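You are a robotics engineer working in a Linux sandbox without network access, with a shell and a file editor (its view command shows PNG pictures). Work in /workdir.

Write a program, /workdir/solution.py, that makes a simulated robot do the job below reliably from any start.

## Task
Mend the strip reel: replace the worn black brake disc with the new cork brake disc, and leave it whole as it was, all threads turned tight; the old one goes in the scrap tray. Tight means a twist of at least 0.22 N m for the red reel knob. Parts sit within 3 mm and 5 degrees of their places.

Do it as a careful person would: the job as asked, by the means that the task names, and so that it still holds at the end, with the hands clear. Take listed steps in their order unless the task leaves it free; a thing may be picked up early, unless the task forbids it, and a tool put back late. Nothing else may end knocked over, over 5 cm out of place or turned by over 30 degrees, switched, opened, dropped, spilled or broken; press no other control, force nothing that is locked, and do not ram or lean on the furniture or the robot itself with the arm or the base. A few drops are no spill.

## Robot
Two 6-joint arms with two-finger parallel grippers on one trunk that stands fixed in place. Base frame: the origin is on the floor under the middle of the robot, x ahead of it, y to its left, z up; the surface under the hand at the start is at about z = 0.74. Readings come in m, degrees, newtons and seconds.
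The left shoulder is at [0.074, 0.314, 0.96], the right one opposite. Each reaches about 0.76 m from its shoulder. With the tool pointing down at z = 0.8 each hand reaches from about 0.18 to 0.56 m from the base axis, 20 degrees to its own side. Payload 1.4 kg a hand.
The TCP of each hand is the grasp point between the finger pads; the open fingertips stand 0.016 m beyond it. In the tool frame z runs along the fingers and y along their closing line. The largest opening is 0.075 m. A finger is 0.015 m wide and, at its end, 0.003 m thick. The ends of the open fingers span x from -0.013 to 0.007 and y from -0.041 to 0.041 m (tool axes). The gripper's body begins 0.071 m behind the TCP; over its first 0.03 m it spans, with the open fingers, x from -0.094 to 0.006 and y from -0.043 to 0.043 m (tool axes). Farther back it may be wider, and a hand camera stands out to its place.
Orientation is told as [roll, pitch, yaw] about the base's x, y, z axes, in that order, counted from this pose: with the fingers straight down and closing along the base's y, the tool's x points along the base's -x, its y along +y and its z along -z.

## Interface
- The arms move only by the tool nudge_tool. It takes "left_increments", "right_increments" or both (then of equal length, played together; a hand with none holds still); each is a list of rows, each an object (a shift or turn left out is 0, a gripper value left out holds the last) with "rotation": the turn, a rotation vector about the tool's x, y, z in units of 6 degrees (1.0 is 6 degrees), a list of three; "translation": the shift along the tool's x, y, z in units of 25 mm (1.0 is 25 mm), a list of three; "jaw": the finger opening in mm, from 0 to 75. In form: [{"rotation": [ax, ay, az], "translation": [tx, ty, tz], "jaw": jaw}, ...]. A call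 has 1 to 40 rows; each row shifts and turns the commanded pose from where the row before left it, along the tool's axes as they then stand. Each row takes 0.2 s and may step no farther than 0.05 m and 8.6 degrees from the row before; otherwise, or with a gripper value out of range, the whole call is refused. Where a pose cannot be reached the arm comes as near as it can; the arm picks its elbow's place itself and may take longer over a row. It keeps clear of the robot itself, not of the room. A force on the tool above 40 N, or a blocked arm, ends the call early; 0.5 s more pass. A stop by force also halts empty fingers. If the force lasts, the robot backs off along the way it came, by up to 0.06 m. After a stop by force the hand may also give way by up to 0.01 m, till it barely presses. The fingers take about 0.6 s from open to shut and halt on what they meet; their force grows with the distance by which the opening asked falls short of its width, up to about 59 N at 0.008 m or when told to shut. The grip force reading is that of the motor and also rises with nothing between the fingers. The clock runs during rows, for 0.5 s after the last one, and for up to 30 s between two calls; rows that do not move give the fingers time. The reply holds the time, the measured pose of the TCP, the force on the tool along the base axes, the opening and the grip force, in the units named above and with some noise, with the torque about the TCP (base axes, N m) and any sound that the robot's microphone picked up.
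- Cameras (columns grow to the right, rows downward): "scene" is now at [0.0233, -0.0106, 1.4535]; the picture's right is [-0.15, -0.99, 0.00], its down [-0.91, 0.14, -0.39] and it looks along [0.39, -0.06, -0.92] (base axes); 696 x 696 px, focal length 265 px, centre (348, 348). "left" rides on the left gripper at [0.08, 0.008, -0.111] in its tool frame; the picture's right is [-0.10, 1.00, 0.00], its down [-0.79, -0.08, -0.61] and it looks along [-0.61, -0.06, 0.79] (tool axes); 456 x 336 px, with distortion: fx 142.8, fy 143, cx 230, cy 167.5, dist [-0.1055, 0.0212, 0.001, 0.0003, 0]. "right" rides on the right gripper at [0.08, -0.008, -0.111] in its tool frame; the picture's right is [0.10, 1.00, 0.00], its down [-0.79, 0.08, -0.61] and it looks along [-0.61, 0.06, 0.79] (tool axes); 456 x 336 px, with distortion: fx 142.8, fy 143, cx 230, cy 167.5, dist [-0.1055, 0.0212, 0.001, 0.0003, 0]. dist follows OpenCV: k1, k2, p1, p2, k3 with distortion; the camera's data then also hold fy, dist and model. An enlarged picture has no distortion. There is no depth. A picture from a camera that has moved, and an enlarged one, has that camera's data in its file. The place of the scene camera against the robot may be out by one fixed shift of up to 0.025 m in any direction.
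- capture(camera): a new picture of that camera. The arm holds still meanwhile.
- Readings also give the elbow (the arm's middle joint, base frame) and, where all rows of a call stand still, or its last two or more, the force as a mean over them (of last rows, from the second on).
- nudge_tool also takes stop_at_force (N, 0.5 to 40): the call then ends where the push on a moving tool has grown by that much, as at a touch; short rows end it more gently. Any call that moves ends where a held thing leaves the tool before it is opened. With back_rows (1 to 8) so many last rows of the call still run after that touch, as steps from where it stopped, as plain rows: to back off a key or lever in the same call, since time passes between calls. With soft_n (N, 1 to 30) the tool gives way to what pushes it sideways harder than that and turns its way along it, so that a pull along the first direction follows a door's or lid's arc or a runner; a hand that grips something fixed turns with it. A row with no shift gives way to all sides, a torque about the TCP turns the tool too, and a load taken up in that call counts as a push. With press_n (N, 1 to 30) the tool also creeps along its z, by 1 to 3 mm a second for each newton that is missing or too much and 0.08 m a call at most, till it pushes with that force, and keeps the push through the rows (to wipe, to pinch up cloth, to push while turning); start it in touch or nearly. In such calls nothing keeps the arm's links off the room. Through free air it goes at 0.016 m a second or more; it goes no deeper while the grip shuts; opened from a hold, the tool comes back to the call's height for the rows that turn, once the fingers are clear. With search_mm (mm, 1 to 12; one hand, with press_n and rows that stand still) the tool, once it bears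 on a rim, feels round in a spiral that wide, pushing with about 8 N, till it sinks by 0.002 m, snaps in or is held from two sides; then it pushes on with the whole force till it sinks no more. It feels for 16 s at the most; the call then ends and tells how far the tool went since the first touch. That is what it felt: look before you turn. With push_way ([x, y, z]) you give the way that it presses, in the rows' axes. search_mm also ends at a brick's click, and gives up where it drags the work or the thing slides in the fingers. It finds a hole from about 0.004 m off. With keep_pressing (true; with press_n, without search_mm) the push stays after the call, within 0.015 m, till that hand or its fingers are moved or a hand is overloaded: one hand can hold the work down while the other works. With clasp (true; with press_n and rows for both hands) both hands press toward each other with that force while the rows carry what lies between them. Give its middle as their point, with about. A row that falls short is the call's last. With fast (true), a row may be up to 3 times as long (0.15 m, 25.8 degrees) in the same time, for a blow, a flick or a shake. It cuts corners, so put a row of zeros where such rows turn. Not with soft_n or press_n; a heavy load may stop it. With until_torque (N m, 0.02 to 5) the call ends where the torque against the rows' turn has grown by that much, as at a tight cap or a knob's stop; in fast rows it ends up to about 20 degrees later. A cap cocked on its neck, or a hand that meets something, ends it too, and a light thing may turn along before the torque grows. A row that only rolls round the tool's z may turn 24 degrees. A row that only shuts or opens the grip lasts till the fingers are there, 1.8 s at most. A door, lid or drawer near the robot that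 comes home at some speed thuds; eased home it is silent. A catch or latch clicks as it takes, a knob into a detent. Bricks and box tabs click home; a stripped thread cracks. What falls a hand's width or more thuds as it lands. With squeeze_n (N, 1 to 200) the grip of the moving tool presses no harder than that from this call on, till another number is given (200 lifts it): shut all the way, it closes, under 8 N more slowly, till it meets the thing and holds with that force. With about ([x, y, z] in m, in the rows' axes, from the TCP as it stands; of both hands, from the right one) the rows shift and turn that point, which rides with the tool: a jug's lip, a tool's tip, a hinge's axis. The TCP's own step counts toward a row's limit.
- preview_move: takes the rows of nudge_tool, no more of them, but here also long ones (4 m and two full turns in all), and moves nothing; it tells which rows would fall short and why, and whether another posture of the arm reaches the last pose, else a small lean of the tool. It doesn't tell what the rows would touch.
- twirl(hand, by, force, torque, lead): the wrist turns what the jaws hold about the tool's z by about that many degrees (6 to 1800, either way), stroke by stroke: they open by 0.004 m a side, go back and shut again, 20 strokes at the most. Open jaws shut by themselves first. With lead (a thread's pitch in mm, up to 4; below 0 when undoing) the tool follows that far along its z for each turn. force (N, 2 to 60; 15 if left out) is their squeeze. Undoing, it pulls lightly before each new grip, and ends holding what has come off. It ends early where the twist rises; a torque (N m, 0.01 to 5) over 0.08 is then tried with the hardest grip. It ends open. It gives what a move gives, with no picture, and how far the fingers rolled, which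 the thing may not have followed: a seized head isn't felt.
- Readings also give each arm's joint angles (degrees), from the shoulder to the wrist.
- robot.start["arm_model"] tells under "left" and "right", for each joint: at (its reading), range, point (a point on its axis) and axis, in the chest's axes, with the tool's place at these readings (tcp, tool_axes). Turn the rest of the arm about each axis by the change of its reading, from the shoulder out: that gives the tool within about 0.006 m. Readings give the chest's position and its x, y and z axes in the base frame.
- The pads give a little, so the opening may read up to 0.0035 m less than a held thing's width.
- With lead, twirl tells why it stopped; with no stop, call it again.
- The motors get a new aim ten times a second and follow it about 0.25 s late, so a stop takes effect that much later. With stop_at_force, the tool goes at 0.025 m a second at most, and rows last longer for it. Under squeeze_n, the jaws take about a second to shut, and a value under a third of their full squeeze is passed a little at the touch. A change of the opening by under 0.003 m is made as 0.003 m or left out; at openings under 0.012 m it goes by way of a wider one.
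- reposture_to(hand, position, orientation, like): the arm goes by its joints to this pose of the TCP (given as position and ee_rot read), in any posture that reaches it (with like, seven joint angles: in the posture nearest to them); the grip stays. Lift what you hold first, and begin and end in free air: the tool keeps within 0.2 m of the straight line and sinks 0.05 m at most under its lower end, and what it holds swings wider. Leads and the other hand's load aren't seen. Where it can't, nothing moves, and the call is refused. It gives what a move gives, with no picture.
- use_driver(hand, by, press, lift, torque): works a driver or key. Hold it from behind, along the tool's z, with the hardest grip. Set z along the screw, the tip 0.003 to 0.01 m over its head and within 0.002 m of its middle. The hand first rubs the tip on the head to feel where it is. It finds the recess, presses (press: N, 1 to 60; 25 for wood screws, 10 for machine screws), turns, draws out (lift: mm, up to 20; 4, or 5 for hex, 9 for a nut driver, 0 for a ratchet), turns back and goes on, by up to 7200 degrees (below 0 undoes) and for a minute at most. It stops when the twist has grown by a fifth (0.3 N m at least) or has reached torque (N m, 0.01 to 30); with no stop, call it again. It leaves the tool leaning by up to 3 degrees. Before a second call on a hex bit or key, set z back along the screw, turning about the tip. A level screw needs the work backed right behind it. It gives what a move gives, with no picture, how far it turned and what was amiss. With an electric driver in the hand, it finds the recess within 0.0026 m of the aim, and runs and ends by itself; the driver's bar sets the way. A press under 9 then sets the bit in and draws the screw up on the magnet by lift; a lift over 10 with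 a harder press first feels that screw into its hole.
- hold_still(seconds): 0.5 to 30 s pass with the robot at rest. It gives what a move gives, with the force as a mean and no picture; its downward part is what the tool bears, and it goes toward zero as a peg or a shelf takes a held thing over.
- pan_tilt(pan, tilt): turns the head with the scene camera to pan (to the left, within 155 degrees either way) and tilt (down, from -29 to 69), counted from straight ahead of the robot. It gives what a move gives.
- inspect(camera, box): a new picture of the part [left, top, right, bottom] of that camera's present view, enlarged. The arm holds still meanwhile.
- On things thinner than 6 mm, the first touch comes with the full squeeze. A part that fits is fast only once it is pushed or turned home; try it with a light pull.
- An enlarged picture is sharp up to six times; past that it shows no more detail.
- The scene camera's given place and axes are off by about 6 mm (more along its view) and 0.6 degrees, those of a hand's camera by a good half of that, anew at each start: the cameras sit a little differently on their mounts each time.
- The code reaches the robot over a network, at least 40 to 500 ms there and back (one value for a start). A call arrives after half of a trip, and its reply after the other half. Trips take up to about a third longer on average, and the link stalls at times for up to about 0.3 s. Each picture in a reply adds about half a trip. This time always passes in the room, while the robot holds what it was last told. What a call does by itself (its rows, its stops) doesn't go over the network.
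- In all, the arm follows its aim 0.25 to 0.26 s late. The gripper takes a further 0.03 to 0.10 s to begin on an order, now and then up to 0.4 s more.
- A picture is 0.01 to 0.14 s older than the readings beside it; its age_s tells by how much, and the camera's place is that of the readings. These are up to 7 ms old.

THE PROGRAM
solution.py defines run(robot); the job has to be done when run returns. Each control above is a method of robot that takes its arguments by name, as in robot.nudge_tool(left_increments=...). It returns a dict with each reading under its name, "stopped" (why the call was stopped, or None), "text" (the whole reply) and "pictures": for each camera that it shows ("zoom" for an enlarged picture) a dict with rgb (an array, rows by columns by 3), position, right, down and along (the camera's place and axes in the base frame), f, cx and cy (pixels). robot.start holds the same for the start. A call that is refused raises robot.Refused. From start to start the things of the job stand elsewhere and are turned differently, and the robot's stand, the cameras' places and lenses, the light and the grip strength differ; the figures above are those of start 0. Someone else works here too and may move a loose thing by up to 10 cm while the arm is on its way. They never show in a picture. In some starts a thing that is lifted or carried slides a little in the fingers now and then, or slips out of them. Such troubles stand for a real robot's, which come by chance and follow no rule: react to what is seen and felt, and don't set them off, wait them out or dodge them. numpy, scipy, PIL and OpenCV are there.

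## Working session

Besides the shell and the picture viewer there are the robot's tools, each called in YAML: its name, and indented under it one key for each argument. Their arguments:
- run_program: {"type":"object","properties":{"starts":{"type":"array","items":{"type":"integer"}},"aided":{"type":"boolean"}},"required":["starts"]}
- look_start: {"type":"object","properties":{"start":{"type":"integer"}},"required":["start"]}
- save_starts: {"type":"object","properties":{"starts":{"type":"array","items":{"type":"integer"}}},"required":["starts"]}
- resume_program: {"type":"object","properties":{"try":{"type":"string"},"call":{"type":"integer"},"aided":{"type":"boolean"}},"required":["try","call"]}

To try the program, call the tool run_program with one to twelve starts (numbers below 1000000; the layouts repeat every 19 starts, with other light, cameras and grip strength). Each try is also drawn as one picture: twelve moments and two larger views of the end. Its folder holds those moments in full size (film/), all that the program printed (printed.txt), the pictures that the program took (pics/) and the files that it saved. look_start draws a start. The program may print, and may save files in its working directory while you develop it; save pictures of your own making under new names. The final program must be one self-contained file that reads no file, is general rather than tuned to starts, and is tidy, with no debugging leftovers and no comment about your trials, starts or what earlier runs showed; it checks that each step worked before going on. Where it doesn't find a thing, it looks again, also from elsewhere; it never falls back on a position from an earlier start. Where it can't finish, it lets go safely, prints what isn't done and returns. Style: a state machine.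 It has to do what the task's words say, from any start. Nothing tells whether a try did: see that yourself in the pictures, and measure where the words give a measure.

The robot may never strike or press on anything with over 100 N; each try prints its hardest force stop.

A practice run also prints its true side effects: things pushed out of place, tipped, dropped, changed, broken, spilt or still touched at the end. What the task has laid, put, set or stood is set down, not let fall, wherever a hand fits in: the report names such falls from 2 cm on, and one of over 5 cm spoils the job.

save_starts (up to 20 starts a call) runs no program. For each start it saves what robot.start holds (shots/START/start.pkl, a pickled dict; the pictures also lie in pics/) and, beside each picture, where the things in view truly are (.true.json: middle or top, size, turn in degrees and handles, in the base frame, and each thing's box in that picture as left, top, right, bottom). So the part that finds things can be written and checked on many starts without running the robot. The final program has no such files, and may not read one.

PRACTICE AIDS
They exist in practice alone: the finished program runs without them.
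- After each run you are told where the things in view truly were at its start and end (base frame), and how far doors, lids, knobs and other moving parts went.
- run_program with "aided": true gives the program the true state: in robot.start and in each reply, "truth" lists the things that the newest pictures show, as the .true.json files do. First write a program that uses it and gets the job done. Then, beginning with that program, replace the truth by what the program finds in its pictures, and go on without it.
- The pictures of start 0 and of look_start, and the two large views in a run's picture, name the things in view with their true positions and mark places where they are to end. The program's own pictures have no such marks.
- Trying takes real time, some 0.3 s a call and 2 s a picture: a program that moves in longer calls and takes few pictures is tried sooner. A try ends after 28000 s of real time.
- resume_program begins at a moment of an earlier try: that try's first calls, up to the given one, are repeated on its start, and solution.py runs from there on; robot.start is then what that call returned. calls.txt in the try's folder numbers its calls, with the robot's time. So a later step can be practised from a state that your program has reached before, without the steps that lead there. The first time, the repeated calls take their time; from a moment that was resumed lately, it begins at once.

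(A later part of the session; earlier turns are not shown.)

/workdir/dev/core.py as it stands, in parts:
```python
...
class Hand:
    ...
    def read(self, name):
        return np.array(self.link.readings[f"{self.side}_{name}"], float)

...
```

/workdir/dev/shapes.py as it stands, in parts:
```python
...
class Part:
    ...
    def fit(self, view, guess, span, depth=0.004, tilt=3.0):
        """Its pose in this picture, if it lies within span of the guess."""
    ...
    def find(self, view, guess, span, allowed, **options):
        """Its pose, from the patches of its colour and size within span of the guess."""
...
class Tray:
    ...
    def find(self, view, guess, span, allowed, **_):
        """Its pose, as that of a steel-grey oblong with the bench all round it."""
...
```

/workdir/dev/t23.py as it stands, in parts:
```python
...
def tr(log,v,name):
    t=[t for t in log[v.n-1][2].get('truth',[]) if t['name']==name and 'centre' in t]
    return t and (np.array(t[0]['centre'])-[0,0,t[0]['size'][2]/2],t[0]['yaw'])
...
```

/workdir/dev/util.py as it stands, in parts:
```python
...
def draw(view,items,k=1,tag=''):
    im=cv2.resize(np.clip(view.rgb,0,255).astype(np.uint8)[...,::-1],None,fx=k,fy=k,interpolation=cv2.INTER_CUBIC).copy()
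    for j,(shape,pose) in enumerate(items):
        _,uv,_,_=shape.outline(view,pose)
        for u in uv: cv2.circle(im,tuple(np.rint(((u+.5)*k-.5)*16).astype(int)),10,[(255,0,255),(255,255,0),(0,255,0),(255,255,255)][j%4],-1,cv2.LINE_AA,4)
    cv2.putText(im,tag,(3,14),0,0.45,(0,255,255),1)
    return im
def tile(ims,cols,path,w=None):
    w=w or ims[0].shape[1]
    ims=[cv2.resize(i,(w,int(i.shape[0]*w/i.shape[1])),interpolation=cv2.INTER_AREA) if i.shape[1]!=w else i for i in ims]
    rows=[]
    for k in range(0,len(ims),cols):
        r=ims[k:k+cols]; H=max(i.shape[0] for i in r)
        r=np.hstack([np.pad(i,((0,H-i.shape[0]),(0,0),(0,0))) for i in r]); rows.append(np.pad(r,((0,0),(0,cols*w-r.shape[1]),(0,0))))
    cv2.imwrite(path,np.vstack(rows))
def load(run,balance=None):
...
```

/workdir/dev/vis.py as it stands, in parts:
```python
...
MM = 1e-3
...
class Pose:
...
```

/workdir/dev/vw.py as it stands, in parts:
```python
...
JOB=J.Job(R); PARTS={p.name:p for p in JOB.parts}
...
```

```bash
cd /workdir/dev; cat job.py
```

```text
from shapes import *
#---

SPINDLE_TIP = TABLE + 0.108
PITCH = 1.25 * MM
TIGHT = 0.22
TWIST_MARGIN = 0.15
PLATE_EDGE = 0.16
LEANS = (0, 12, -12, 22, -22, 32, -32)


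def hand_points(opening):
    """Points on the underside of the fingers, the gripper's body and the camera, in the tool's frame."""
    layers = (((-13, 7), opening / 2 + 4, 16), ((-40, -15, 7), opening / 2 + 18, -25),
              (np.linspace(-94, 7, 7), 55, -71), ((45, 68), 20, -100))
    return np.array([(x, y, z) for xs, half, z in layers for x in xs for y in np.linspace(-half, half, 7)]) * MM


def standing(pose, z):
    """This pose made upright, at this height."""
    return Pose([*pose.p[:2], z], swing(pose.axis, UP) @ pose.R)


class Job:
    """The state machine. Each state does one step, checks it and returns the next state."""

    def __init__(self, robot):
        self.link = Link(robot)
        self.hands = [Hand(self.link, side) for side in ("left", "right")]
        self.knob = Part("red reel knob", [knob_shape()], "red", 19, 18.7, 20, 98, 2.5, shows_tilt=False)
        self.spring = Part("yellow brake spring", [spring_shape()], "yellow", 11.5, 11.5, 20, 78, 3.5)
        self.keeper = Part("black star keeper", [keeper_shape()], "grey", 68, 23, 23, 55, 7, symmetry=60)
        self.reel = Part("brass coil reel", [reel_shape()], "brass", 70, 15, 25, 47, 10.5)
        self.worn = Part("worn black brake disc", [disc_shape("warm", "dark", "warm"), disc_shape("dark", "dark", "warm")],
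                         "grey", 27, 27, 11, 36, 2)
        self.cork = Part("new cork brake disc", [disc_shape("warm", "warm", "light")], "tan", 27, 27, 11, 36, 2)
        self.tray = Tray()
        self.stack = [self.worn, self.reel, self.keeper, self.spring, self.knob]
        self.wanted = [self.cork] + self.stack[1:]
        self.parts = [self.cork] + self.stack
        self.spindle = self.bench = self.worker = self.part = None
        self.head_shift = np.zeros(3)
        self.spots, self.unknown = {}, []
        self.lined_up = self.tight = False
        self.troubles = 0

    def run(self):
        state = self.survey
        while state:
            try:
                state = state()
            except Trouble as trouble:
                print(f"{state.__name__}: {trouble}")
                state = self.recover

    # States

    def survey(self):
        """Find the reel, the cork disc and the tray with the head camera."""
        for pan, tilt in ((0, 62), (25, 55), (-25, 55), (0, 45)):
            view = self.overview(pan, tilt)
            for thing, z in ((self.reel, self.reel.seat), (self.cork, TABLE), (self.tray, TABLE)):
                thing.pose = thing.pose or thing.find(view, Pose([0.4, 0, z]), 0.5, lambda grid: grid[..., 0] > 0.15,
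                                                      depth=0.02, tilt=0.5)
            if self.reel.pose and self.cork.pose and self.tray.pose:
                break
        else:
            raise Trouble("the reel, the cork disc and the tray are not all in sight")
        reel = self.reel.pose
        self.bench = Bench(view, [self.reel.hull(reel, 0.012), self.reel.hull(reel.shifted(-0.047 * UP), 0.02),
                                  ring(reel.p + 0.071 * UP, 0.03), self.cork.hull(self.cork.pose, 0.008),
                                  self.tray.hull(self.tray.pose, 0.015)])
        self.head_shift[2] = self.reel.seat - reel.p[2]
        self.cork.pose, self.cork.place = standing(self.cork.pose, TABLE), "bench"
        self.set_spindle(reel.p)
        self.worker = min(self.hands, key=lambda hand: apart(hand.base, self.spindle))
        return self.line_up

    def line_up(self):
        """Look at the reel from several sides, to fix the spindle's place and learn the arm's errors."""
        hand = self.use(self.worker)
        above = self.spindle + (CRUISE + 0.015 - TABLE) * UP
        hand.travel(upright(above, hand.bearing(above)))
        seen = self.sight_spindle(span=0.04, doubt=15)
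        if seen is None:
            raise Trouble("the hand's camera does not find the reel")
        shift = (seen - self.spindle) * [1, 1, 0]
        self.head_shift += shift
        self.bench.grid = self.bench.grid + shift
        for thing in (self.cork, self.tray):
            thing.pose = thing.pose.shifted(shift)
        self.set_spindle(seen)
        low, high = self.stroke()
        sightings = 0
        for yaw in np.linspace(high, low, 5):
            hand.travel(upright([*self.spindle[:2], CRUISE], yaw))
            sightings += self.sight_spindle(span=0.015) is not None
        if sightings < 3:
            raise Trouble("the reel does not show well enough from above")
        self.lined_up = True
        for part in (self.reel, self.keeper, self.knob, self.spring):
            self.spots[part] = self.free_spot(part, [(hand, part.grip(0))])
        return self.choose

    def choose(self):
        """Pick the next step from where the parts are."""
        if not self.lined_up:
            return self.line_up if self.worker else self.survey
        stripped = self.stack == self.wanted[:len(self.stack)]
        due = self.wanted[len(self.stack)] if stripped and len(self.stack) < len(self.wanted) else None
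        for hand in self.hands:
            if hand.held:
                self.part = hand.held
                if hand.held is self.worn and self.stance(hand, self.tray.pose.p, hand.grip):
                    return self.scrap
                if hand.held is due and hand is self.worker and angle(hand.grip.axis, -UP) < 8:
                    return self.start_thread if due is self.knob else self.put_on
                return self.park
        for self.part in self.parts:
            if self.part.place == "lost":
                return self.seek
        if not stripped:
            self.part = self.stack[-1]
            return self.unscrew if self.part is self.knob else self.take_off
        self.part = self.worn if self.worn.place != "tray" else due
        if self.part:
            return self.pick_up
        return self.check if self.tight else self.screw_down

    def unscrew(self):
        """Turn the knob back stroke by stroke, till a light pull lifts it."""
        hand, knob = self.worker, self.knob
        low, high = self.approach_knob()
        self.tight = False
        for _ in range(int(10 * 360 / (high - low))):
            self.grip_knob(low)
            if self.turn_knob(low, high):
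                raise Trouble("the knob does not turn")
            if self.knob_is_loose():
                self.stack.remove(knob)
                self.carry(hand, knob, knob.grip(0))
                return self.choose
        raise Trouble("the knob does not come off")

    def take_off(self):
        """Lift the uppermost part off the spindle."""
        hand, part = self.use(self.worker), self.part
        tool = self.spindle_stance(part.grip(0), part.seat)
        hand.travel(at_height(tool, CRUISE), jaw=part.opening)
        self.sight_spindle()
        seen = part.fit(hand.look(part.hull(part.pose, 0.012)), part.pose, 0.005)
        if not seen:
            raise Trouble(f"the {part.name} does not show on the spindle")
        if part.yaw is None:
            part.yaw = heading(seen.R)
        part.pose = standing(Pose(self.spindle, seen.R), part.seat)
        self.descend(hand, tool)
        self.grasp(hand, part)
        self.stack.remove(part)
        self.carry(hand, part, tool.inv() @ part.pose)
        return self.choose

    def pick_up(self):
        """Take a part from the bench, looking at it all the way down."""
        part = self.part
        hand, tool = self.taker(part)
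        self.use(hand)
        offset = tool.p - part.pose.p
        hand.travel(at_height(tool, CRUISE), jaw=part.opening)
        for rise in (0.04, 0.0, None):
            expected = part.pose.p
            self.sight(hand, part)
            if apart(part.pose.p, expected) > (0.015 if rise else 0.008 if rise == 0 else 0.003):
                return self.choose
            tool = Pose(part.pose.p + offset, tool.R)
            if rise:
                hand.go(tool.shifted(rise * UP), rest=1)
            elif rise == 0:
                self.descend(hand, tool)
        hand.settle(tool)
        self.grasp(hand, part)
        self.carry(hand, part, hand.pose.inv() @ part.pose)
        return self.choose

    def park(self):
        """Set the held part down on a free spot, from which the hand that needs it next can take it."""
        part = self.part
        hand = self.holder()
        users = [(hand, hand.grip), self.next_user(part)]
        spot = self.spots.pop(part, None)
        if spot is None or not self.is_free(part, spot, users):
            spot = self.free_spot(part, users)
        if spot is None:
            raise Trouble(f"there is no free spot for the {part.name}")
        tool = self.stance(hand, spot, hand.grip)
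        hand.travel(at_height(tool, CRUISE))
        if self.touch_down(hand, Pose(spot, (tool @ hand.grip).R)) > 0.007:
            self.unknown.append(Post(spot, part.radius, 0.025))
            raise Trouble(f"something lies where the {part.name} was to go")
        self.release(hand, "bench", TABLE)
        self.sight(hand, part)
        return self.choose

    def scrap(self):
        """Set the worn disc down in the tray."""
        hand, tray = self.holder(), self.tray
        tool = self.stance(hand, tray.pose.p, hand.grip)
        place = Pose([*tray.pose.p[:2], tray.floor], (tool @ hand.grip).R)
        hand.travel(at_height(tool, CRUISE))
        for rise in (0.04, 0.0, None):
            self.sight_tray(hand)
            if apart(tray.pose.p, place.p) > 0.015:
                return self.choose
            place = Pose([*tray.pose.p[:2], tray.floor], place.R)
            if rise:
                hand.go((place @ hand.grip.inv()).shifted(rise * UP), rest=1)
            elif rise == 0 and self.touch_down(hand, place) > 0.012:
                raise Trouble("the worn disc does not reach the tray's floor")
        self.release(hand, "tray", tray.floor)
        return self.choose

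    def put_on(self):
        """Slide the held part down the spindle to its seat."""
        hand, part = self.worker, self.part
        yaws = None if part.yaw is None else part.yaw + np.arange(0, 360, part.symmetry or 360)
        place = self.align(self.spindle_stance(hand.grip, part.seat, yaws))
        seat = at_height(place, part.seat) @ hand.grip.inv()
        for _ in range(4):
            hand.lower(seat.shifted(-0.005 * UP), 7)
            left = hand.pose.p[2] - seat.p[2]
            if left < 0.003:
                break
            if part.seat + left > SPINDLE_TIP - 0.016:
                hand.feel_for_hole()
                seat = at_height(hand.pose, seat.p[2])
        else:
            raise Trouble(f"the {part.name} does not go down the spindle")
        self.release(hand, "spindle", part.seat)
        self.stack.append(part)
        hand.go(at_height(hand.goal, CRUISE))
        seen = part.fit(hand.look(part.hull(part.pose, 0.012)), part.pose, 0.005)
        if not seen or np.linalg.norm(seen.p - self.spindle - (part.seat - TABLE) * UP) > 0.005:
            raise Trouble(f"the {part.name} does not show on its seat")
        return self.choose

    def start_thread(self):
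        """Set the knob on the spindle's tip and turn it till a light pull no longer lifts it."""
        hand, knob = self.worker, self.knob
        low, high = self.stroke()
        place = self.align(upright(self.spindle, high))
        hand.lower(at_height(place, SPINDLE_TIP - 0.008) @ hand.grip.inv(), 4, step=0.0015)
        foot = np.r_[place.p[:2], (hand.pose @ hand.grip).p[2]]
        pressed = (hand.goal @ hand.grip).p[2] - 0.0015
        hand.move(*[Pose([*foot[:2], pressed - PITCH * turn / 360], spin(-turn) @ place.R) @ hand.grip.inv()
                    for turn in np.linspace(0, high - low, 6)], turn=8.0, until_torque=0.15)
        hand.go(hand.goal.shifted(0.0015 * UP))
        if self.knob_is_loose():
            raise Trouble("the knob's thread has not caught")
        knob.pose, knob.place = Pose([*self.spindle[:2], (hand.pose @ hand.grip).p[2]]), "spindle"
        hand.held = None
        self.stack.append(knob)
        return self.screw_down

    def screw_down(self):
        """Run the knob down stroke by stroke, till the twist rises."""
        low, high = self.approach_knob()
        for _ in range(int(10 * 360 / (high - low))):
            self.grip_knob(high)
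            if self.turn_knob(high, low, until_torque=0.1):
                return self.tighten
        raise Trouble("the knob does not come to its seat")

    def tighten(self):
        """Turn on in small steps, till the twist stays well over what is asked."""
        hand = self.worker
        low, high = self.stroke()
        self.grip_knob(high, 45)
        twists = [0.0]
        for yaw in np.arange(high, max(low, high - 50), -2.0):
            self.turn_knob(yaw, yaw - 2)
            twists.append(hand.read("wrist_torque")[2])
            if min(twists[-2:]) > TIGHT + TWIST_MARGIN:
                self.tight = True
                break
        hand.set_jaw(self.knob.opening)
        if not self.tight:
            raise Trouble("the knob's twist does not rise")
        return self.choose

    def check(self):
        for hand in self.hands:
            hand.stow()
        print("Done.")
        return None

    def seek(self):
        """Look for a part that is not where it should be."""
        part = self.part
        for pan, tilt in ((0, 62), (25, 55), (-25, 55)):
            seen = part.find(self.overview(pan, tilt), Pose([0.4, 0, TABLE]), 0.5, self.vacant(part), depth=0.008, tilt=0.5)
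            if seen:
                part.pose, part.place = standing(seen, TABLE), "bench"
                return self.choose
        raise Trouble(f"the {part.name} is nowhere in sight")

    def recover(self):
        """Take stock after a step that did not work."""
        self.troubles += 1
        if self.troubles > 6:
            return self.give_up
        for hand in self.hands:
            if hand.held and not self.holds(hand, hand.held):
                hand.held.pose, hand.held.place = standing(hand.pose @ hand.grip, TABLE), "lost"
                hand.held = None
            if not hand.held and hand.width < WIDE - 2:
                hand.set_jaw(WIDE)
        return self.choose

    def give_up(self):
        print("Not done.")
        return None

    # Planning

    def set_spindle(self, point):
        self.spindle = np.r_[point[:2], TABLE]
        for part in self.stack:
            part.pose, part.place = Pose([*point[:2], part.seat]), "spindle"

    def things(self, but=None):
        """All that stands on the bench."""
        fixed = [Post(self.spindle, 0.072, 0.012), Post(self.spindle, 0.02, SPINDLE_TIP - TABLE), self.tray]
        return [thing for thing in fixed + self.unknown + [part for part in self.parts if part.place in ("bench", "spindle")]
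                if thing is not but]

    def vacant(self, part):
        """A test for the points at which this part may lie."""
        others = [thing for thing in self.things(part) if isinstance(thing, Part)]
        return lambda grid: np.all([grid[..., 0] > 0.15] + [thing.distance(grid) > 0 for thing in others], 0)

    def clearance(self, tool, point, opening):
        """The least gap between the hand and anything but what lies at this point."""
        points = tool.apply(hand_points(opening))
        gaps = [points[:, 0] - PLATE_EDGE, self.bench.distance("tall", points) + 0.2 * (points[:, 2] - TABLE)]
        gaps += [np.maximum(thing.distance(points), points[:, 2] - thing.pose.p[2] - thing.height)
                 for thing in self.things() if thing.distance(point) > 0]
        return np.min(gaps)

    def stance(self, hand, point, grip, yaws=None, opening=WIDE, gap=0.012):
        """A tool pose in reach and in the clear at which a part so gripped stands at this point."""
        if not 0.12 < apart(point, hand.base) < 0.62:
            return None
        ahead = hand.bearing(point) - heading(grip.inv().R)
        yaws = ahead + np.arange(-110, 111, 10) if yaws is None else yaws
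        for yaw in sorted(yaws, key=lambda yaw: abs(wrap(yaw - ahead))):
            tool = Pose(point, spin(yaw)) @ grip.inv()
            if (self.clearance(tool, point, opening) > gap and hand.slack(at_height(tool, CRUISE)) > 3
                    and hand.slack(tool) > 3):
                return tool
        return None

    def spindle_stance(self, grip, z, yaws=None):
        point = np.r_[self.spindle[:2], z]
        tool = self.stance(self.worker, point, grip, yaws) or self.stance(self.worker, point, grip, gap=0.002)
        if not tool:
            raise Trouble("the spindle is out of reach")
        return tool

    def stroke(self):
        """The least and the greatest yaw between which the working hand can turn the knob."""
        middle = heading(self.spindle_stance(self.knob.grip(0), self.knob.seat).R)
        ends = []
        for step in (-5, 5):
            yaw = middle
            while abs(yaw - middle) < 90 and self.worker.slack(upright([*self.spindle[:2], 0.872], yaw + step)) > 3:
                yaw += step
            ends.append(yaw)
        return ends

    def next_user(self, part):
        """The hand that is to bring this part to its place, and the grip that it needs for that."""
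        if part is not self.worn:
            return self.worker, part.grip(0)
        for lean in LEANS:
            for hand in sorted(self.hands, key=lambda hand: hand is not self.worker):
                if self.stance(hand, self.tray.pose.p, part.grip(lean)):
                    return hand, part.grip(lean)
        raise Trouble("the tray is out of reach")

    def taker(self, part):
        """The hand that takes this part from the bench, and its pose for that."""
        nearest = sorted(self.hands, key=lambda hand: apart(hand.base, part.pose.p))
        choices = [self.next_user(part)] + [(hand, part.grip(lean)) for lean in LEANS for hand in nearest]
        for gap in (0.012, 0.003):
            for hand, grip in choices:
                tool = self.stance(hand, part.pose.p, grip, opening=part.opening, gap=gap)
                if tool:
                    return hand, tool
        raise Trouble(f"the {part.name} is out of reach")

    def room(self, part, points):
        """The gap that this part would leave round itself at these points."""
        taken = [Post(spot, other.radius, 0) for other, spot in self.spots.items() if other is not part and spot is not None]
        gaps = [thing.distance(points) for thing in self.things(part) + taken] + [self.bench.distance("other", points) - 0.01]
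        return np.minimum(np.min(gaps, 0) - max(part.radius, 0.03), self.bench.distance("tall", points) - 0.065)

    def is_free(self, part, spot, users):
        return self.room(part, spot) > 0.012 and all(self.stance(hand, spot, grip) for hand, grip in users)

    def free_spot(self, part, users):
        """A spot on the bare bench that suits these hands and grips: roomy, and well within their reach."""
        points = self.bench.grid[::3, ::3].reshape(-1, 3)
        room = self.room(part, points)
        reach = np.max([apart(points, hand.base) for hand, _ in users], 0)
        shared = np.max([apart(points, hand.base) for hand in self.hands], 0)
        cost = (apart(points, self.spindle) + 3 * np.maximum(reach - 0.42, 0) + 2 * np.maximum(0.28 - points[:, 0], 0)
                - 8 * np.minimum(room, 0.035) + 1.5 * np.maximum(0.55 - shared, 0) * (part in self.wanted[1:]))
        cost[(room < 0.013) | (reach > 0.52) | (points[:, 0] < 0.22)] = np.inf
        for best in np.argsort(cost)[:150]:
            if np.isfinite(cost[best]) and self.is_free(part, points[best], users):
                return points[best]
        return None

    # Looking

    def overview(self, pan, tilt):
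        """The bench as the head camera sees it, with both hands out of the way."""
        for hand in self.hands:
            hand.stow()
        self.link("pan_tilt", pan=pan, tilt=tilt)
        whole = View(self.link("capture", camera="scene")["pictures"]["scene"])
        view = self.link.zoom("scene", whole.project(np.array([(x, y, TABLE) for x in (0.14, 0.7) for y in (-0.62, 0.62)])))
        view.camera = view.camera.shifted(self.head_shift)
        return view

    def use(self, hand):
        """Make way for this hand; before its first step, place its camera against its fingertips."""
        for other in self.hands:
            if other is not hand:
                other.stow()
        tried = []
        while not hand.ready and len(tried) < 3:
            patch = Post(self.spindle, 0.075, 0)
            self.unknown += tried
            spot = self.free_spot(patch, [(hand, self.cork.grip(0))])
            self.unknown = [thing for thing in self.unknown if thing not in tried]
            if spot is None:
                break
            tried.append(Post(spot, 0.0, 0.0))
            tool = self.stance(hand, spot, self.cork.grip(0))
            tool = tool.shifted(0.04 * tool.R[:, 0])
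            hand.travel(at_height(tool, CRUISE + 0.02), jaw=WIDE)
            hand.go(at_height(tool, TABLE + 0.1), rest=1)
            hand.ready = hand.find_fingertips()
        hand.ready = True
        return hand

    def sight_spindle(self, span=0.008, doubt=0.8):
        """Where the spindle stands, told by the reel's flange or by the base; the working hand learns from it."""
        hand = self.worker
        shape, z = (flange_shape(), self.reel.seat) if self.reel in self.stack else (base_shape(), TABLE)
        for part in self.stack:
            shape.solid(part.core / MM, (part.seat - z) / MM, (part.seat + part.height - z) / MM)
        foot = np.r_[self.spindle[:2], z]
        view = hand.look(ring(foot, 0.075 + span))
        if hand.held:
            spokes = hand.held is self.keeper
            view.cover(hand.held.hull(view.tool @ hand.grip, hand.held.core - hand.held.radius if spokes else 0.002))
        seen, matched = refine(view, shape, search(view, shape, Pose(foot), span, span / 2))
        if matched < 0.55 or len(shape.outline(view, seen)[0]) < 50:
            return None
        return hand.learn(view, seen, foot, (doubt, doubt, 0.5, 0.25)).p

    def sight(self, hand, part):
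        """Find a part on the bench with the hand's camera, near where it was last seen."""
        options = dict(depth=0.004, tilt=2.0) if len(hand.sightings) > 1 else dict(depth=0.02, tilt=5.0)
        for attempt in range(3):
            if attempt == 2:
                hand.travel()
            rough = part.pose if attempt == 0 else part.find(
                hand.look(ring(part.pose.p, 0.12 + part.radius)), part.pose, 0.13, self.vacant(part), **options)
            view = rough and hand.look(part.hull(rough, 0.012 + options["depth"]))
            seen = rough and part.fit(view, rough if attempt and options["depth"] > 0.01 else standing(rough, TABLE), 0.012, **options)
            if seen:
                if part.shows_tilt:
                    blur = (np.linalg.norm(view.camera.p - seen.p) / 0.15) ** 2
                    doubt = blur * np.array((1.0, 1.5) if part is self.spring else (0.4, 0.3))
                    seen = hand.learn(view, seen, standing(seen, TABLE).p, (100, 100, *doubt))
                part.pose = standing(seen, TABLE)
                return
        part.place = "lost"
        raise Trouble(f"the {part.name} is not where it was")

    def sight_tray(self, hand):
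        tray = self.tray
        for rise in (False, True):
            if rise:
                hand.travel()
            view = hand.look(ring(tray.pose.p, 0.18))
            view.cover(hand.held.hull(view.tool @ hand.grip, 0.002))
            seen = tray.find(view, tray.pose, 0.12, self.vacant(tray))
            if seen:
                tray.pose = seen
                return
        raise Trouble("the tray is not where it was")

    def sight_grip(self, hand):
        """See how the held part sits in the fingers."""
        part = hand.held
        if not self.holds(hand, part):
            raise Trouble(f"the {part.name} has left the fingers")
        view = hand.look(part.hull(hand.pose @ hand.grip, 0.012))
        seen = part.fit(view, view.tool @ hand.grip, 0.008, depth=0.002 if part is self.knob else 0.004)
        if seen:
            hand.grip = view.tool.inv() @ seen

    # Moves

    def holder(self):
        return next(hand for hand in self.hands if hand.held)

    def holds(self, hand, part):
        return abs(hand.width - 2 * part.core / MM + 1) < 4

    def descend(self, hand, tool):
        """Bring the open fingers down round a part."""
        hand.settle(tool.shifted(min(0.03, hand.pose.p[2] - tool.p[2]) * UP) if hand.pose.p[2] < CRUISE - 0.02
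                    else at_height(tool, CRUISE - 0.01), within=0.001)
        if hand.lower(tool, 6, step=0.005) and hand.pose.p[2] > tool.p[2] + 0.003:
            raise Trouble("the fingers met something on their way down")
        hand.settle(tool)

    def grasp(self, hand, part, force=30):
        hand.set_jaw(0, squeeze_n=force)
        if not self.holds(hand, part):
            raise Trouble(f"the fingers have not got the {part.name}")

    def carry(self, hand, part, grip):
        """Lift a gripped part straight up, and check how it is held."""
        hand.held, hand.grip, part.place = part, grip, "hand"
        hand.go(at_height(hand.goal, CRUISE), step=0.008, rest=1)
        self.sight_grip(hand)

    def touch_down(self, hand, place):
        """Lower the held part till it touches; tells how far above this place it did."""
        hand.aim = hand.reading()
        hand.go(at_height(hand.goal, min(hand.goal.p[2], (place @ hand.grip.inv()).p[2] + 0.035)), rest=1)
        self.sight_grip(hand)
        tool = standing(place, place.p[2]) @ hand.grip.inv()
        hand.settle(tool.shifted(0.03 * UP), within=0.002)
        if not hand.lower(tool.shifted(-0.012 * UP), 4) or not self.holds(hand, hand.held):
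            raise Trouble(f"the {hand.held.name} did not touch down")
        return hand.pose.p[2] - tool.p[2]

    def release(self, hand, place, z):
        """Let go of the held part where it stands, and draw the fingers up."""
        part = hand.held
        part.pose, part.place = standing(hand.pose @ hand.grip, z), place
        hand.set_jaw(2 * part.core / MM + 10 if place == "tray" else part.opening)
        hand.held = None
        hand.go(at_height(hand.goal, min(hand.goal.p[2] + 0.045, CRUISE)), step=0.01, rest=1)

    def align(self, tool):
        """Hold the part upright just over the spindle's tip; tells its pose there."""
        hand = self.worker
        hand.travel(Pose([*tool.p[:2], CRUISE], tool.R))
        self.sight_grip(hand)
        seen = self.sight_spindle()
        centre = self.spindle if seen is None else seen
        place = standing(Pose(centre, (tool @ hand.grip).R), SPINDLE_TIP + 0.006)
        hand.settle(place @ hand.grip.inv(), within=0.0007)
        return place

    def at_knob(self, yaw):
        return Pose(self.knob.pose.p, spin(yaw)) @ self.knob.grip(0).inv()

    def approach_knob(self):
        """Bring the open fingers down round the knob on the spindle; tells the yaws of a stroke."""
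        hand = self.use(self.worker)
        tool = self.spindle_stance(self.knob.grip(0), self.knob.pose.p[2])
        if np.linalg.norm(hand.pose.p - tool.p) > 0.006:
            hand.travel(at_height(tool, CRUISE), jaw=self.knob.opening)
            self.descend(hand, tool)
        return self.stroke()

    def grip_knob(self, yaw, force=25):
        hand = self.worker
        hand.set_jaw(self.knob.opening)
        hand.aim = hand.reading()
        start = yaw + wrap(heading(hand.pose.R) - hand.bearing(self.spindle)) - wrap(yaw - hand.bearing(self.spindle))
        hand.go(*[self.at_knob(a) for a in np.linspace(start, yaw, 4)], turn=8.4, rest=1)
        hand.settle(self.at_knob(yaw))
        self.grasp(hand, self.knob, force)

    def turn_knob(self, start, end, **options):
        """Turn the gripped knob, following its thread; tells why the turn was stopped, if it was."""
        hand, knob = self.worker, self.knob
        slip = self.at_knob(start).inv() @ hand.goal
        goals = [self.at_knob(yaw).shifted(UP * PITCH * (yaw - start) / 360) @ slip for yaw in np.linspace(start, end, 4)[1:]]
        stopped = hand.move(*goals, turn=8.0, rest=1, **options)
        turned = wrap(heading(hand.pose.R) - (start + end) / 2) + (end - start) / 2
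        knob.pose = at_height(knob.pose, max(knob.seat, knob.pose.p[2] + PITCH * turned / 360))
        return stopped

    def knob_is_loose(self):
        """Pull lightly at the gripped knob; if it stays, ease off again."""
        hand = self.worker
        start, z = hand.goal, hand.pose.p[2]
        for pull, least in ((0.004, 0.002), (0.008, 0.005)):
            hand.go(start.shifted(pull * UP), rest=1)
            if hand.pose.p[2] - z < least:
                hand.go(start)
                return False
        return True


def run(robot):
    Job(robot).run()
```

```bash
cd /workdir/dev; cat rec.py build.py util.py vw.py scan.py t23.py ed.py tr.sh; ls /workdir /workdir/*/ | head -80
```

```text
#---
import pickle as _pk, time as _time
np.set_printoptions(precision=1,suppress=True,linewidth=200)
_LOG=[]; _VIEWS=[]; _OUT=[]; _SNAP={}; _TRUE={}
def note(*a): _OUT.append(' '.join(str(x) for x in a))
def extra(r):
    return ' | '.join(l for l in r['text'].split('\n') if not l.startswith(('left_','right_','chest','head','clock','left joints','right joints')))
_call=Link.__call__
def _rec(self,control,**a):
    r=_call(self,control,**a); _LOG.append((control,a,{k:v for k,v in r.items() if k!='pictures'}))
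    for t in r.get('truth',[]):
        if 'centre' in t: _TRUE[t['name']]=(len(_LOG),t)
    if control=='nudge_tool':
        s='left' if 'left_increments' in a else 'right'; rows=a[s+'_increments']
        h=[h for h in _JOB[0].hands if h.side==s][0]
        odd={k:v for k,v in r.items() if not k.startswith(('left_','right_','chest','head','clock','text','pictures','stopped','truth','left joints','right joints'))}
        note('   #%d t%.0f %s n%d'%(len(_LOG),r['clock'],s[0],len(rows)),{k:v for k,v in a.items() if 'incr' not in k} or '','p',h.pose.p/MM,'yaw %.1f'%heading(h.pose.R),'F',r[s+'_contact_force'],'Tz',r[s+'_wrist_torque'][2],'w %.1f'%h.width,r[s+'_grip_force'],(r['stopped'] or '')[:150],odd or '')
    return r
Link.__call__=_rec
_zoom=Link.zoom
def _z(self,camera,uv):
    v=_zoom(self,camera,uv); v.name=camera; v.n=len(_LOG); v.fits=[]; _VIEWS.append(v); return v
Link.zoom=_z
def _tr(name):
    n,t=_TRUE.get(name,(0,None))
    return None if n!=len(_LOG) else (np.array(t['centre'])-[0,0,t['size'][2]/2],t['yaw'],t['tilt'])
_fit=Part.fit
def _f(self,view,guess,span,*a,**k):
    p=_fit(self,view,guess,span,*a,**k); t=_tr(self.name)
    view.fits.append((self.name,None if p is None else (p.p,p.R),(guess.p,guess.R)))
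    note('   fit v%d'%(len(_VIEWS)-1),self.name.split()[-1],'NONE' if p is None else '%s d %s tilt %s yaw %.0f'%(p.p/MM,(p.p-guess.p)/MM,np.degrees(p.axis[:2]),heading(p.R)),'true %s %s %s'%(t[0]/MM,t[1],t[2]) if t else '')
    return p
Part.fit=_f
_ss=Job.sight_spindle
def _s(self,*a,**k):
    p=_ss(self,*a,**k); note('   spindle v%d'%(len(_VIEWS)-1),None if p is None else (p-self.spindle)/MM); return p
Job.sight_spindle=_s
_ff=Hand.find_fingertips
def _g(self):
    ok=_ff(self); note('   tips',self.side,ok,(self.mount.p-self.given_mount.p)/MM); return ok
Hand.find_fingertips=_g
STATES='survey line_up unscrew take_off pick_up park scrap put_on start_thread screw_down tighten check seek recover give_up stand_up'.split()
def _snap(job):
    idx=lambda p: None if p is None else job.parts.index(p)
    P=lambda p: None if p is None else (p.p,p.R)
    return dict(hands=[dict(aim=P(h.aim),mount=P(h.mount),given_mount=P(h.given_mount),grip=P(h.grip),error=h.error,ready=h.ready,held=idx(h.held),sightings=[(P(a),b,P(c),d,e) for a,b,c,d,e in h.sightings]) for h in job.hands],
        parts=[(P(p.pose),p.place) for p in job.parts],tray=P(job.tray.pose),stack=[idx(p) for p in job.stack],part=idx(job.part),spots={idx(k):v for k,v in job.spots.items()},
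        worker=job.worker and job.worker.side,plain={k:v for k,v in job.__dict__.items() if isinstance(v,(bool,int,float,np.ndarray))})
def _restore(job,d,start,bench):
    P=lambda p: None if p is None else Pose(*p); part=lambda i: None if i is None else job.parts[i]
    for h,e in zip(job.hands,d['hands']):
        h.aim,h.mount,h.given_mount,h.grip=(P(e[k]) for k in('aim','mount','given_mount','grip')); h.error=e['error']; h.ready=e['ready']; h.held=part(e['held']); h.sightings=[(P(a),b,P(c),d_,e_) for a,b,c,d_,e_ in e['sightings']]
    for p,(a,b) in zip(job.parts,d['parts']): p.pose,p.place=P(a),b
    job.tray.pose=P(d['tray']); job.stack=[part(i) for i in d['stack']]; job.part=part(d['part']); job.spots={part(k):v for k,v in d['spots'].items()}
    job.worker=[h for h in job.hands if h.side==d['worker']][0]; job.__dict__.update(d['plain'])
    job.bench=Bench.__new__(Bench); job.bench.__dict__.update(bench)
def _wrap(name):
    f=getattr(Job,name)
    def g(self):
        if name not in('survey','line_up'): _SNAP[len(_LOG)]=(name,_snap(self))
        note('== %s %s call %d t%.0f'%(name,self.part.name.split()[-1] if self.part else '',len(_LOG),self.link.readings['clock']))
        try: return f(self)
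        except Trouble as e: note('!! %s'%e); raise
    g.__name__=name; setattr(Job,name,g)
for _n in STATES:
    if hasattr(Job,_n): _wrap(_n)
_JOB=[]; RESUME=globals().get('RESUME')
def _save(start):
    out=[]
    for v in _VIEWS:
        out.append(dict(name=v.name,n=v.n,jpg=cv2.imencode('.jpg',v.rgb.clip(0,255).astype(np.uint8),[cv2.IMWRITE_JPEG_QUALITY,97,cv2.IMWRITE_JPEG_SAMPLING_FACTOR,cv2.IMWRITE_JPEG_SAMPLING_FACTOR_444])[1],cam=(v.camera.p,v.camera.R),f=v.f,centre=v.centre,free=np.packbits(v.free),
                        tool=(v.tool.p,v.tool.R) if hasattr(v,'tool') else None,read=(v.read.p,v.read.R) if hasattr(v,'read') else None,fits=v.fits))
    _pk.dump((_LOG,out),open('log.pkl','wb')); open('trace.txt','w').write('\n'.join(_OUT)+'\n')
    b=_JOB[0].bench
    _pk.dump((_SNAP,start,b and b.__dict__),open('snap.pkl','wb'))
def run(robot):
    if RESUME:
        import base64,zlib
        (name,d),start,bench=_pk.loads(zlib.decompress(base64.b64decode(RESUME)))
        now=robot.start
        class Shim:
            Refused=robot.Refused
            def __getattr__(s,k): return getattr(robot,k)
        shim=Shim(); shim.start=start; job=Job(shim); job.link.readings.update(now); _restore(job,d,start,bench)
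        first=getattr(job,name); job.survey=first
    else:
        job=Job(robot); start=dict(robot.start)
    _JOB.append(job)
    if 'experiment' in globals(): job.run=lambda: experiment(job)
    try: job.run()
    finally:
        _save(start); print('calls',len(_LOG),'t %.0f'%job.link.readings['clock'],'cpu %.0f'%_time.process_time())
import sys,pickle,zlib,base64
# build.py [final] [resume=RUN:CALL] [extra.py] : joins the files into solution.py
args=sys.argv[1:]; out=[]
def text(f):
    s=open('/workdir/dev/'+f).read()
    return (s.split('#---\n',1)[1] if '#---\n' in s else s).rstrip('\n')+'\n'
out=[text(f) for f in('vis.py','core.py','shapes.py','job.py')]
for a in args:
    if a.startswith('resume='):
        run,call=a[7:].split(':'); S,start,bench=pickle.load(open(f'/workdir/runs/{run}/snap.pkl','rb'))
        out.append('RESUME=%r\n'%base64.b64encode(zlib.compress(pickle.dumps((S[int(call)],start,bench)))).decode())
out+=[text(a) for a in args if a.endswith('.py')]
if 'final' not in args: out.append(text('rec.py'))
open('/workdir/solution.py','w').write('\n'.join(out))
import pickle,glob,sys,numpy as np,cv2
np.set_printoptions(precision=2,suppress=True,linewidth=200)
def draw(view,items,k=1,tag=''):
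    im=cv2.resize(np.clip(view.rgb,0,255).astype(np.uint8)[...,::-1],None,fx=k,fy=k,interpolation=cv2.INTER_CUBIC).copy()
    for j,(shape,pose) in enumerate(items):
        _,uv,_,_=shape.outline(view,pose)
        for u in uv: cv2.circle(im,tuple(np.rint(((u+.5)*k-.5)*16).astype(int)),10,[(255,0,255),(255,255,0),(0,255,0),(255,255,255)][j%4],-1,cv2.LINE_AA,4)
    cv2.putText(im,tag,(3,14),0,0.45,(0,255,255),1)
    return im
def tile(ims,cols,path,w=None):
    w=w or ims[0].shape[1]
    ims=[cv2.resize(i,(w,int(i.shape[0]*w/i.shape[1])),interpolation=cv2.INTER_AREA) if i.shape[1]!=w else i for i in ims]
    rows=[]
    for k in range(0,len(ims),cols):
        r=ims[k:k+cols]; H=max(i.shape[0] for i in r)
        r=np.hstack([np.pad(i,((0,H-i.shape[0]),(0,0),(0,0))) for i in r]); rows.append(np.pad(r,((0,0),(0,cols*w-r.shape[1]),(0,0))))
    cv2.imwrite(path,np.vstack(rows))
def load(run,balance=None):
    balance=int(run[:3])<=10 if balance is None else balance
    import vis
    log,vs=pickle.load(open(f'/workdir/runs/{run}/log.pkl','rb')); out=[]
    for d in vs:
        v=vis.View.__new__(vis.View); v.rgb=cv2.imdecode(d['jpg'],1).astype(np.float32); v.camera=vis.Pose(*d['cam']); v.f=d['f']; v.centre=d['centre']
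        h,w=v.rgb.shape[:2]; v.free=np.unpackbits(d['free'])[:h*w].reshape(h,w); v.maps={}; v.name=d['name']; v.n=d['n']; v.fits=d['fits']
        if d['tool']: v.tool=vis.Pose(*d['tool']); v.read=vis.Pose(*d['read'])
        out.append(v)
    if balance:
        for name in {v.name for v in out}:
            g=vis.white_balance(cv2.imread(f'/workdir/runs/{run}/pics/000_{name}.png')[...,::-1].copy()).astype(np.float32)
            for v in out:
                if v.name==name: v.rgb=v.rgb*g
    return log,out
# vw.py RUN:i,j,k ... : montage of views with their fits
from util import *
import job as J, sys
class R:
    start=pickle.load(open('/workdir/shots/0/start.pkl','rb')); Refused=Exception
JOB=J.Job(R); PARTS={p.name:p for p in JOB.parts}
if __name__=='__main__':
    ims=[]
    for a in sys.argv[1:]:
        run,idx=a.split(':'); log,V=load(run)
        for i in idx.split(','):
            v=V[int(i)]; items=[(PARTS[n].shapes[0],J.Pose(*p)) for n,p,g in v.fits if p is not None]
            im=draw(v,items,1,'%s v%s'%(run,i)); k=420/max(im.shape[:2]); im=cv2.resize(im,None,fx=k,fy=k,interpolation=cv2.INTER_AREA if k<1 else cv2.INTER_CUBIC)
            ims.append(np.pad(im,((0,0),(0,420-im.shape[1]),(0,0))))
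    tile(ims,min(4,len(ims)),'../v/a.png')
# scan.py PREFIX... : odd events in traces
import sys,os,re,numpy as np
for run in sorted(os.listdir('../runs')):
    if not run.startswith(tuple(sys.argv[1:])) or not os.path.exists(f'../runs/{run}/trace.txt'): continue
    state='';w=75;grip=0;out=[]
    for l in open(f'../runs/{run}/trace.txt'):
        if l.startswith('=='): state=' '.join(l.split()[1:3])
        m=re.search(r'#(\d+).* w ([\d.]+) ([\d.]+) (.*)',l)
        if m:
            call=m[1]; w=float(m[2]); grip=float(m[3]); rest=re.sub(r'\{"(left|right) joints allow[^}]*\}','',m[4]).strip()
            if rest and 'force on the tool changed by as much' not in rest and 'the torque grew by' not in rest: out.append(f'#{call} {state}: {rest[:150]}')
            if 'search_mm' in l: out.append(f'#{call} {state}: SEARCH')
        m=re.search(r'fit v(\d+) (\w+) \[.*?\] d \[(.*?)\] tilt \[(.*?)\]',l)
        if m and grip>8 and m[2]!='knob':
            d=np.array(m[3].split(),float); t=np.array(m[4].split(),float)
            if np.linalg.norm(d)>2.5 or np.linalg.norm(t)>3: out.append(f'#{call} {state} v{m[1]} held d {d} tilt {t}')
        elif m and state.startswith('pick_up') and np.linalg.norm(np.array(m[3].split(),float))>14: out.append(f'#{call} {state} v{m[1]} d {m[3]}')
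        if 'NONE' in l and (grip>8 or 'knob' not in l): out.append(f'#{call} {state} {" ".join(l.split()[:4])}')
        if l.startswith('!!'): out.append(f'#{call} {state} {l.strip()}')
        if 'tips' in l and 'False' in l: out.append(l.strip())
    seen=[]; [seen.append(o) for o in out if o not in seen]
    if seen: print(run,' | '.join(seen[:int(os.environ.get("N",8))]))
from vw import *
from job import *
import os
knob=JOB.knob; tray=JOB.tray
def tr(log,v,name):
    t=[t for t in log[v.n-1][2].get('truth',[]) if t['name']==name and 'centre' in t]
    return t and (np.array(t[0]['centre'])-[0,0,t[0]['size'][2]/2],t[0]['yaw'])
for run in sorted(os.listdir('../runs')):
    if not run.startswith(('011','014')): continue
    log,V=load(run); line=run; held=[]; bench=[]; n=0
    for v in V:
        if v.name=='scene' or not v.fits or v.fits[0][0]!=knob.name or len(v.fits)>1: continue
        t=tr(log,v,knob.name); g=Pose(*v.fits[0][2])
        p=knob.fit(v,g,.01,depth=.006)
        if p is None: n+=1; continue
        (held if t[0][2]>.75 else bench).append((p.p-t[0])[2]/MM)
    line+=' none %d held dz %s bench dz %.1f+-%.1f'%(n,np.round(held,1),np.mean(bench),np.std(bench))
    txt=open(f'../runs/{run}/trace.txt').read().split('== ')
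    for k,b in enumerate(txt):
        if b.startswith('scrap'):
            c0=int(b.split()[3]); c1=int(txt[k+1].split('call ')[1].split()[0])
            for v in V:
                if c0<v.n<=c1 and not v.fits:
                    t=tr(log,v,'scrap tray'); p=tray.find(v,Pose(v.tool.p),.12,lambda g:g[...,0]>.15)
                    line+=' T'+('%s'%((p.p-t[0])/MM).round()[:2] if p else 'NONE')
    t=tr(log,V[0],'scrap tray'); p=tray.find(V[0],Pose([.4,0,.74]),.5,lambda g:g[...,0]>.15); line+=' S%s'%(p and ((p.p-t[0])/MM).round()[:2])
    print(line)
def sub(f,*pairs):
    f='/workdir/dev/'+f; s=open(f).read()
    for a,b in pairs:
        assert s.count(a)==1,(f,s.count(a),a)
        s=s.replace(a,b)
    open(f,'w').write(s)
def method(f,name,text):
    """replace (or delete) the method of that name"""
    import re
    f='/workdir/dev/'+f; s=open(f).read()
    m=list(re.finditer(r'^    def %s\(.*?(?=^    def |^    # |^    @|^\S|\Z)'%name,s,re.S|re.M)); assert len(m)==1,(name,len(m))
    m=m[0]; old=m.group(0); tail=old[len(old.rstrip('\n')):]
    s=s[:m.start()]+(text.strip('\n')+tail if text else '')+s[m.end():]
    open(f,'w').write(s)
#!/bin/bash
# tr.sh RUN FROM_PATTERN NLINES
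sed -n "/$2/,\$p" /workdir/runs/$1/trace.txt | head -${3:-40} | sed -e 's/ *{"\(left\|right\) joints allow[^}]*}//' -e 's/stopped in row \([0-9]*\) ([a-z ]*): /STOP\1 /' -e 's/the force on the tool changed by as much as was asked.*/force/' -e "s/{'stop_at_force': \([0-9]*\)}/sf\1/" -e 's/  */ /g' | cut -c1-${4:-170}
/workdir:
dev
pics
runs
shots
solution.py
start0
v

/workdir/dev/:
base0.py
build.py
cal.py
core.py
e1.py
e2.py
e3.py
e4.py
e5.py
ed.py
job.py
kin0.py
mont.py
rec.py
scan.py
shapes.py
t1.py
t10.py
t11.py
t12.py
t13.py
t14.py
t15.py
t16.py
t17.py
t18.py
t19.py
t2.py
t20.py
t21.py
t22.py
t23.py
t3.py
t4.py
t5.py
t6.py
t7.py
t8.py
t9.py
t9b.py
t9c.py
tr.sh
util.py
vis.py
vw.py
x1.py

/workdir/pics/:

/workdir/runs/:
002_start18
003_start18
004_start12
004_start18
004_start2
004_start7
004_start8
004_start9
005_start18
006_start18
007_start18
008_start19
008_start20
008_start21
008_start22
008_start23
008_start24
008_start25
008_start26
```

```bash
cd /workdir/dev; python3 - <<'E'
s=open('t23.py').read()
s=s.replace("""def tr(log,v,name):
    t=[t for t in log[v.n-1][2].get('truth',[]) if t['name']==name and 'centre' in t]
    return t and (np.array(t[0]['centre'])-[0,0,t[0]['size'][2]/2],t[0]['yaw'])
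""","""def tr(log,v,name):
    for n in list(range(v.n-1,-1,-1))+list(range(v.n,len(log))):
        t=[t for t in log[n][2].get('truth',[]) if t['name']==name and 'centre' in t]
        if t: return (np.array(t[0]['centre'])-[0,0,t[0]['size'][2]/2],t[0]['yaw'])
""")
open('t23.py','w').write(s)
E
time python3 t23.py
```

```text
011_start0 none 1 held dz [ 2.  -7.4 -2.2 -0.4] bench dz -0.1+-2.1 T[-1. 15.] T[-5. 17.] T[-6. 16.] TNONE T[-3. 13.] T[-2. 16.] T[-6. 15.] T[-5. 15.] S[247. 207.]
011_start16 none 1 held dz [-1.3 -5.7 -0.1 -1.4] bench dz 1.8+-0.8 T[4. 4.] T[2. 4.] T[3. 4.] S[192. -60.]
011_start18 none 0 held dz [-2.8 -6.7  0.5 -0.9] bench dz -1.7+-1.8 T[ 2. 13.] T[ 2. 13.] T[ 2. 12.] S[ 353. -118.]
011_start5 none 0 held dz [ 1.2 -1.1  2.9  1. ] bench dz -0.8+-0.5 T[-3.  0.] T[-4.  1.] T[-6. -1.] S[ 196. -102.]
014_start39 none 0 held dz [ 0.6 -1.3 -3.9 -2.8 -2.9] bench dz -1.6+-1.7 T[-7.  1.] T[-7.  1.] T[-8.  1.] S[227.  44.]
014_start40 none 0 held dz [-0.5 -3.4] bench dz -0.9+-0.9 T[ 1. -7.] T[-1. -9.] T[-0. -8.] S[281. -19.]
014_start41 none 0 held dz [-6.8 -9.1 -4.8 -5.3] bench dz -2.7+-1.3 T[-4.  1.] T[-4. -0.] T[-5. -2.] SNone
014_start42 none 0 held dz [-6.1 -8.1 -5.1 -4.3] bench dz -4.0+-1.1 T[-2.  4.] T[-3.  3.] T[-3.  3.] SNone
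014_start44 none 0 held dz [-10.8  -1.5  -0.5  -4.9] bench dz -0.9+-1.4 T[-2. -6.] T[-3. -6.] T[-4. -7.] S[335.  28.]
014_start45 none 0 held dz [-2.  -2.6] bench dz 0.3+-0.6 T[-5. -3.] S[281. 130.]
014_start46 none 0 held dz [ 0.4 -1.1] bench dz -0.1+-0.9 T[ 1. 10.] T[ 3. 10.] T[0. 9.] SNone
014_start47 none 1 held dz [-9.6 -7.6 -6.1] bench dz -2.6+-2.1 T[-3.  6.] T[-4.  6.] T[-5.  5.] S[198.  93.]
014_start48 none 0 held dz [-0.6 -0.7] bench dz 1.3+-0.6 T[ 1. -8.] T[ 2. -7.] T[ 1. -7.] S[245.  -7.]
014_start49 none 0 held dz [ -6.3 -10.3  -2.   -2.5] bench dz -2.9+-1.9 T[-0. -2.] T[ 1. -2.] T[ 1. -3.] S[353. 204.]
014_start52 none 0 held dz [-3.6 -6.9 -5.8 -6.5  1.1  1.1] bench dz -1.8+-3.6 T[-2.  2.] T[-3.  3.] T[-3.  4.] S[250. 264.]
014_start55 none 0 held dz [-5.9 -4.7] bench dz -2.6+-0.0 T[ 4. -7.] T[ 3. -5.] T[ 3. -5.] SNone
real	1m48.301s
user	1m44.743s
sys	0m0.845s
```

View /workdir/start0/pics/000_scene.png

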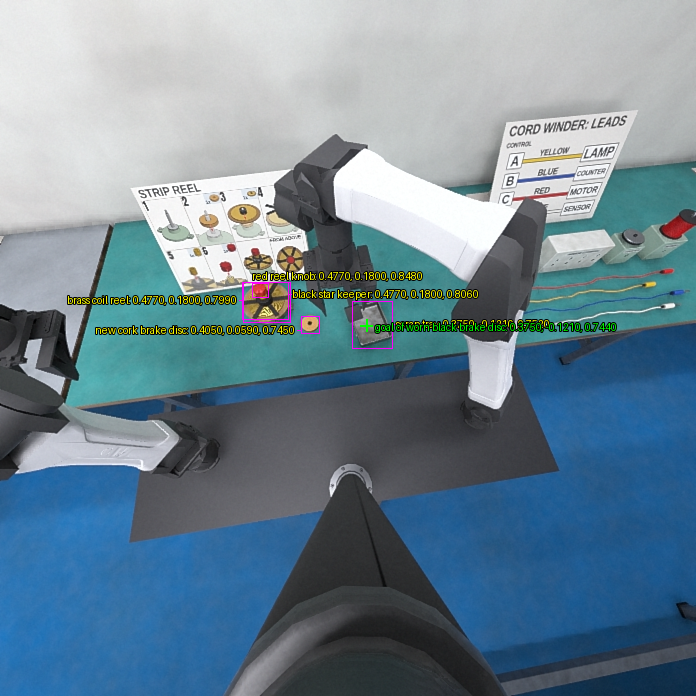

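```bash
cd /workdir/dev; cat > t24.py <<'E'
from vw import *
from job import *
import os
tray=JOB.tray
for run in sorted(os.listdir('../runs')):
    if not run.startswith(('008','009','011','014')): continue
    log,V=load(run); v=[v for v in V if v.name=='scene'][0]; v.free[:]=1
    t=None
    for l in log:
        t=t or [t for t in l[2].get('truth',[]) if t['name']=='scrap tray' and 'centre' in t]
    p=tray.find(v,Pose([.4,0,.74]),.5,lambda g:g[...,0]>.15)
    print(run[4:],p and ((p.p-t[0]['centre'])/MM).round()[:2],end='; ')
E
time python3 t24.py
cat > t25.py <<'E'
from vw import *
from job import *
import os
knob=JOB.knob
ims=[]
for run in ['014_start44','014_start47','014_start49','014_start41']:
    log,V=load(run)
    for i,v in enumerate(V):
        if v.name=='scene' or not v.fits or v.fits[0][0]!=knob.name or len(v.fits)>1: continue
        t=[t for t in log[v.n-1][2].get('truth',[]) if t['name']==knob.name and 'centre' in t][0]
        if t['centre'][2]<.77 or len([1 for r in ims if r[0]==run])>=2: continue
        g=Pose(*v.fits[0][2]); p=knob.fit(v,g,.01,depth=.006)
        im=draw(v,[(knob.shapes[0],g)]+([(knob.shapes[0],p)] if p else []),1,'%s v%d'%(run,i)); print(run,i,v.rgb.shape, (g.p-t['centre'])/MM+[0,0,10], p and (p.p-g.p)/MM,t['tilt'])
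        ims.append((run,im))
tile([i for _,i in ims],4,'../v/a.png',420)
E
python3 t25.py
```

```text
start19 [ -5. -13.]; start20 [-9. 12.]; start21 [ 1. -7.]; start22 [ -2. -11.]; start23 [-13.  -3.]; start24 [-20.   2.]; start25 [-13.   8.]; start26 [17.  2.]; start27 [12.  2.]; start28 [14. 13.]; start29 [  5. -11.]; start30 [-7.  4.]; start31 [ 12. -12.]; start32 [-5. -7.]; start33 [-18.   4.]; start34 [-16.  -5.]; start35 [-4.  8.]; start36 [10.  7.]; start37 [  1. -10.]; start0 [11. -9.]; start16 [-12.  20.]; start18 [-3. 14.]; start5 [-4. 10.]; start39 [-21.   4.]; start40 [  1. -11.]; start41 [-2.  1.]; start42 [-25.   9.]; start44 [-1. -4.]; start45 [-19.   2.]; start46 [-20.  18.]; start47 [-22.   1.]; start48 [ -7. -23.]; start49 [  5. -12.]; start52 [-6. 20.]; start55 [6. 3.]; 014_start44 8 (334, 456, 3) [-0.04 -3.02  1.22] [  1.84   5.29 -12.07] 1
014_start44 9 (334, 456, 3) [-1.44 -6.32 -3.68] [-1.12  0.81  2.17] 0
014_start47 8 (334, 456, 3) [-4.75  5.69  0.56] [  0.87   3.11 -10.15] 1
014_start47 9 (334, 456, 3) [-2.88  3.78 -4.38] None 1
014_start49 10 (334, 456, 3) [ 2.05 -3.07  1.24] [ 0.38  0.97 -7.53] 0
014_start49 11 (334, 456, 3) [ 2.58 -3.25 -7.43] [ 1.06 -0.02 -2.88] 1
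014_start41 8 (334, 456, 3) [ 2.13 -2.58  0.5 ] [ 1.47  1.84 -7.34] 1
014_start41 9 (334, 456, 3) [ 3.17 -1.91 -6.28] [ 1.05  0.37 -2.8 ] 1
real	1m24.053s
user	1m22.738s
sys	0m0.610s
```

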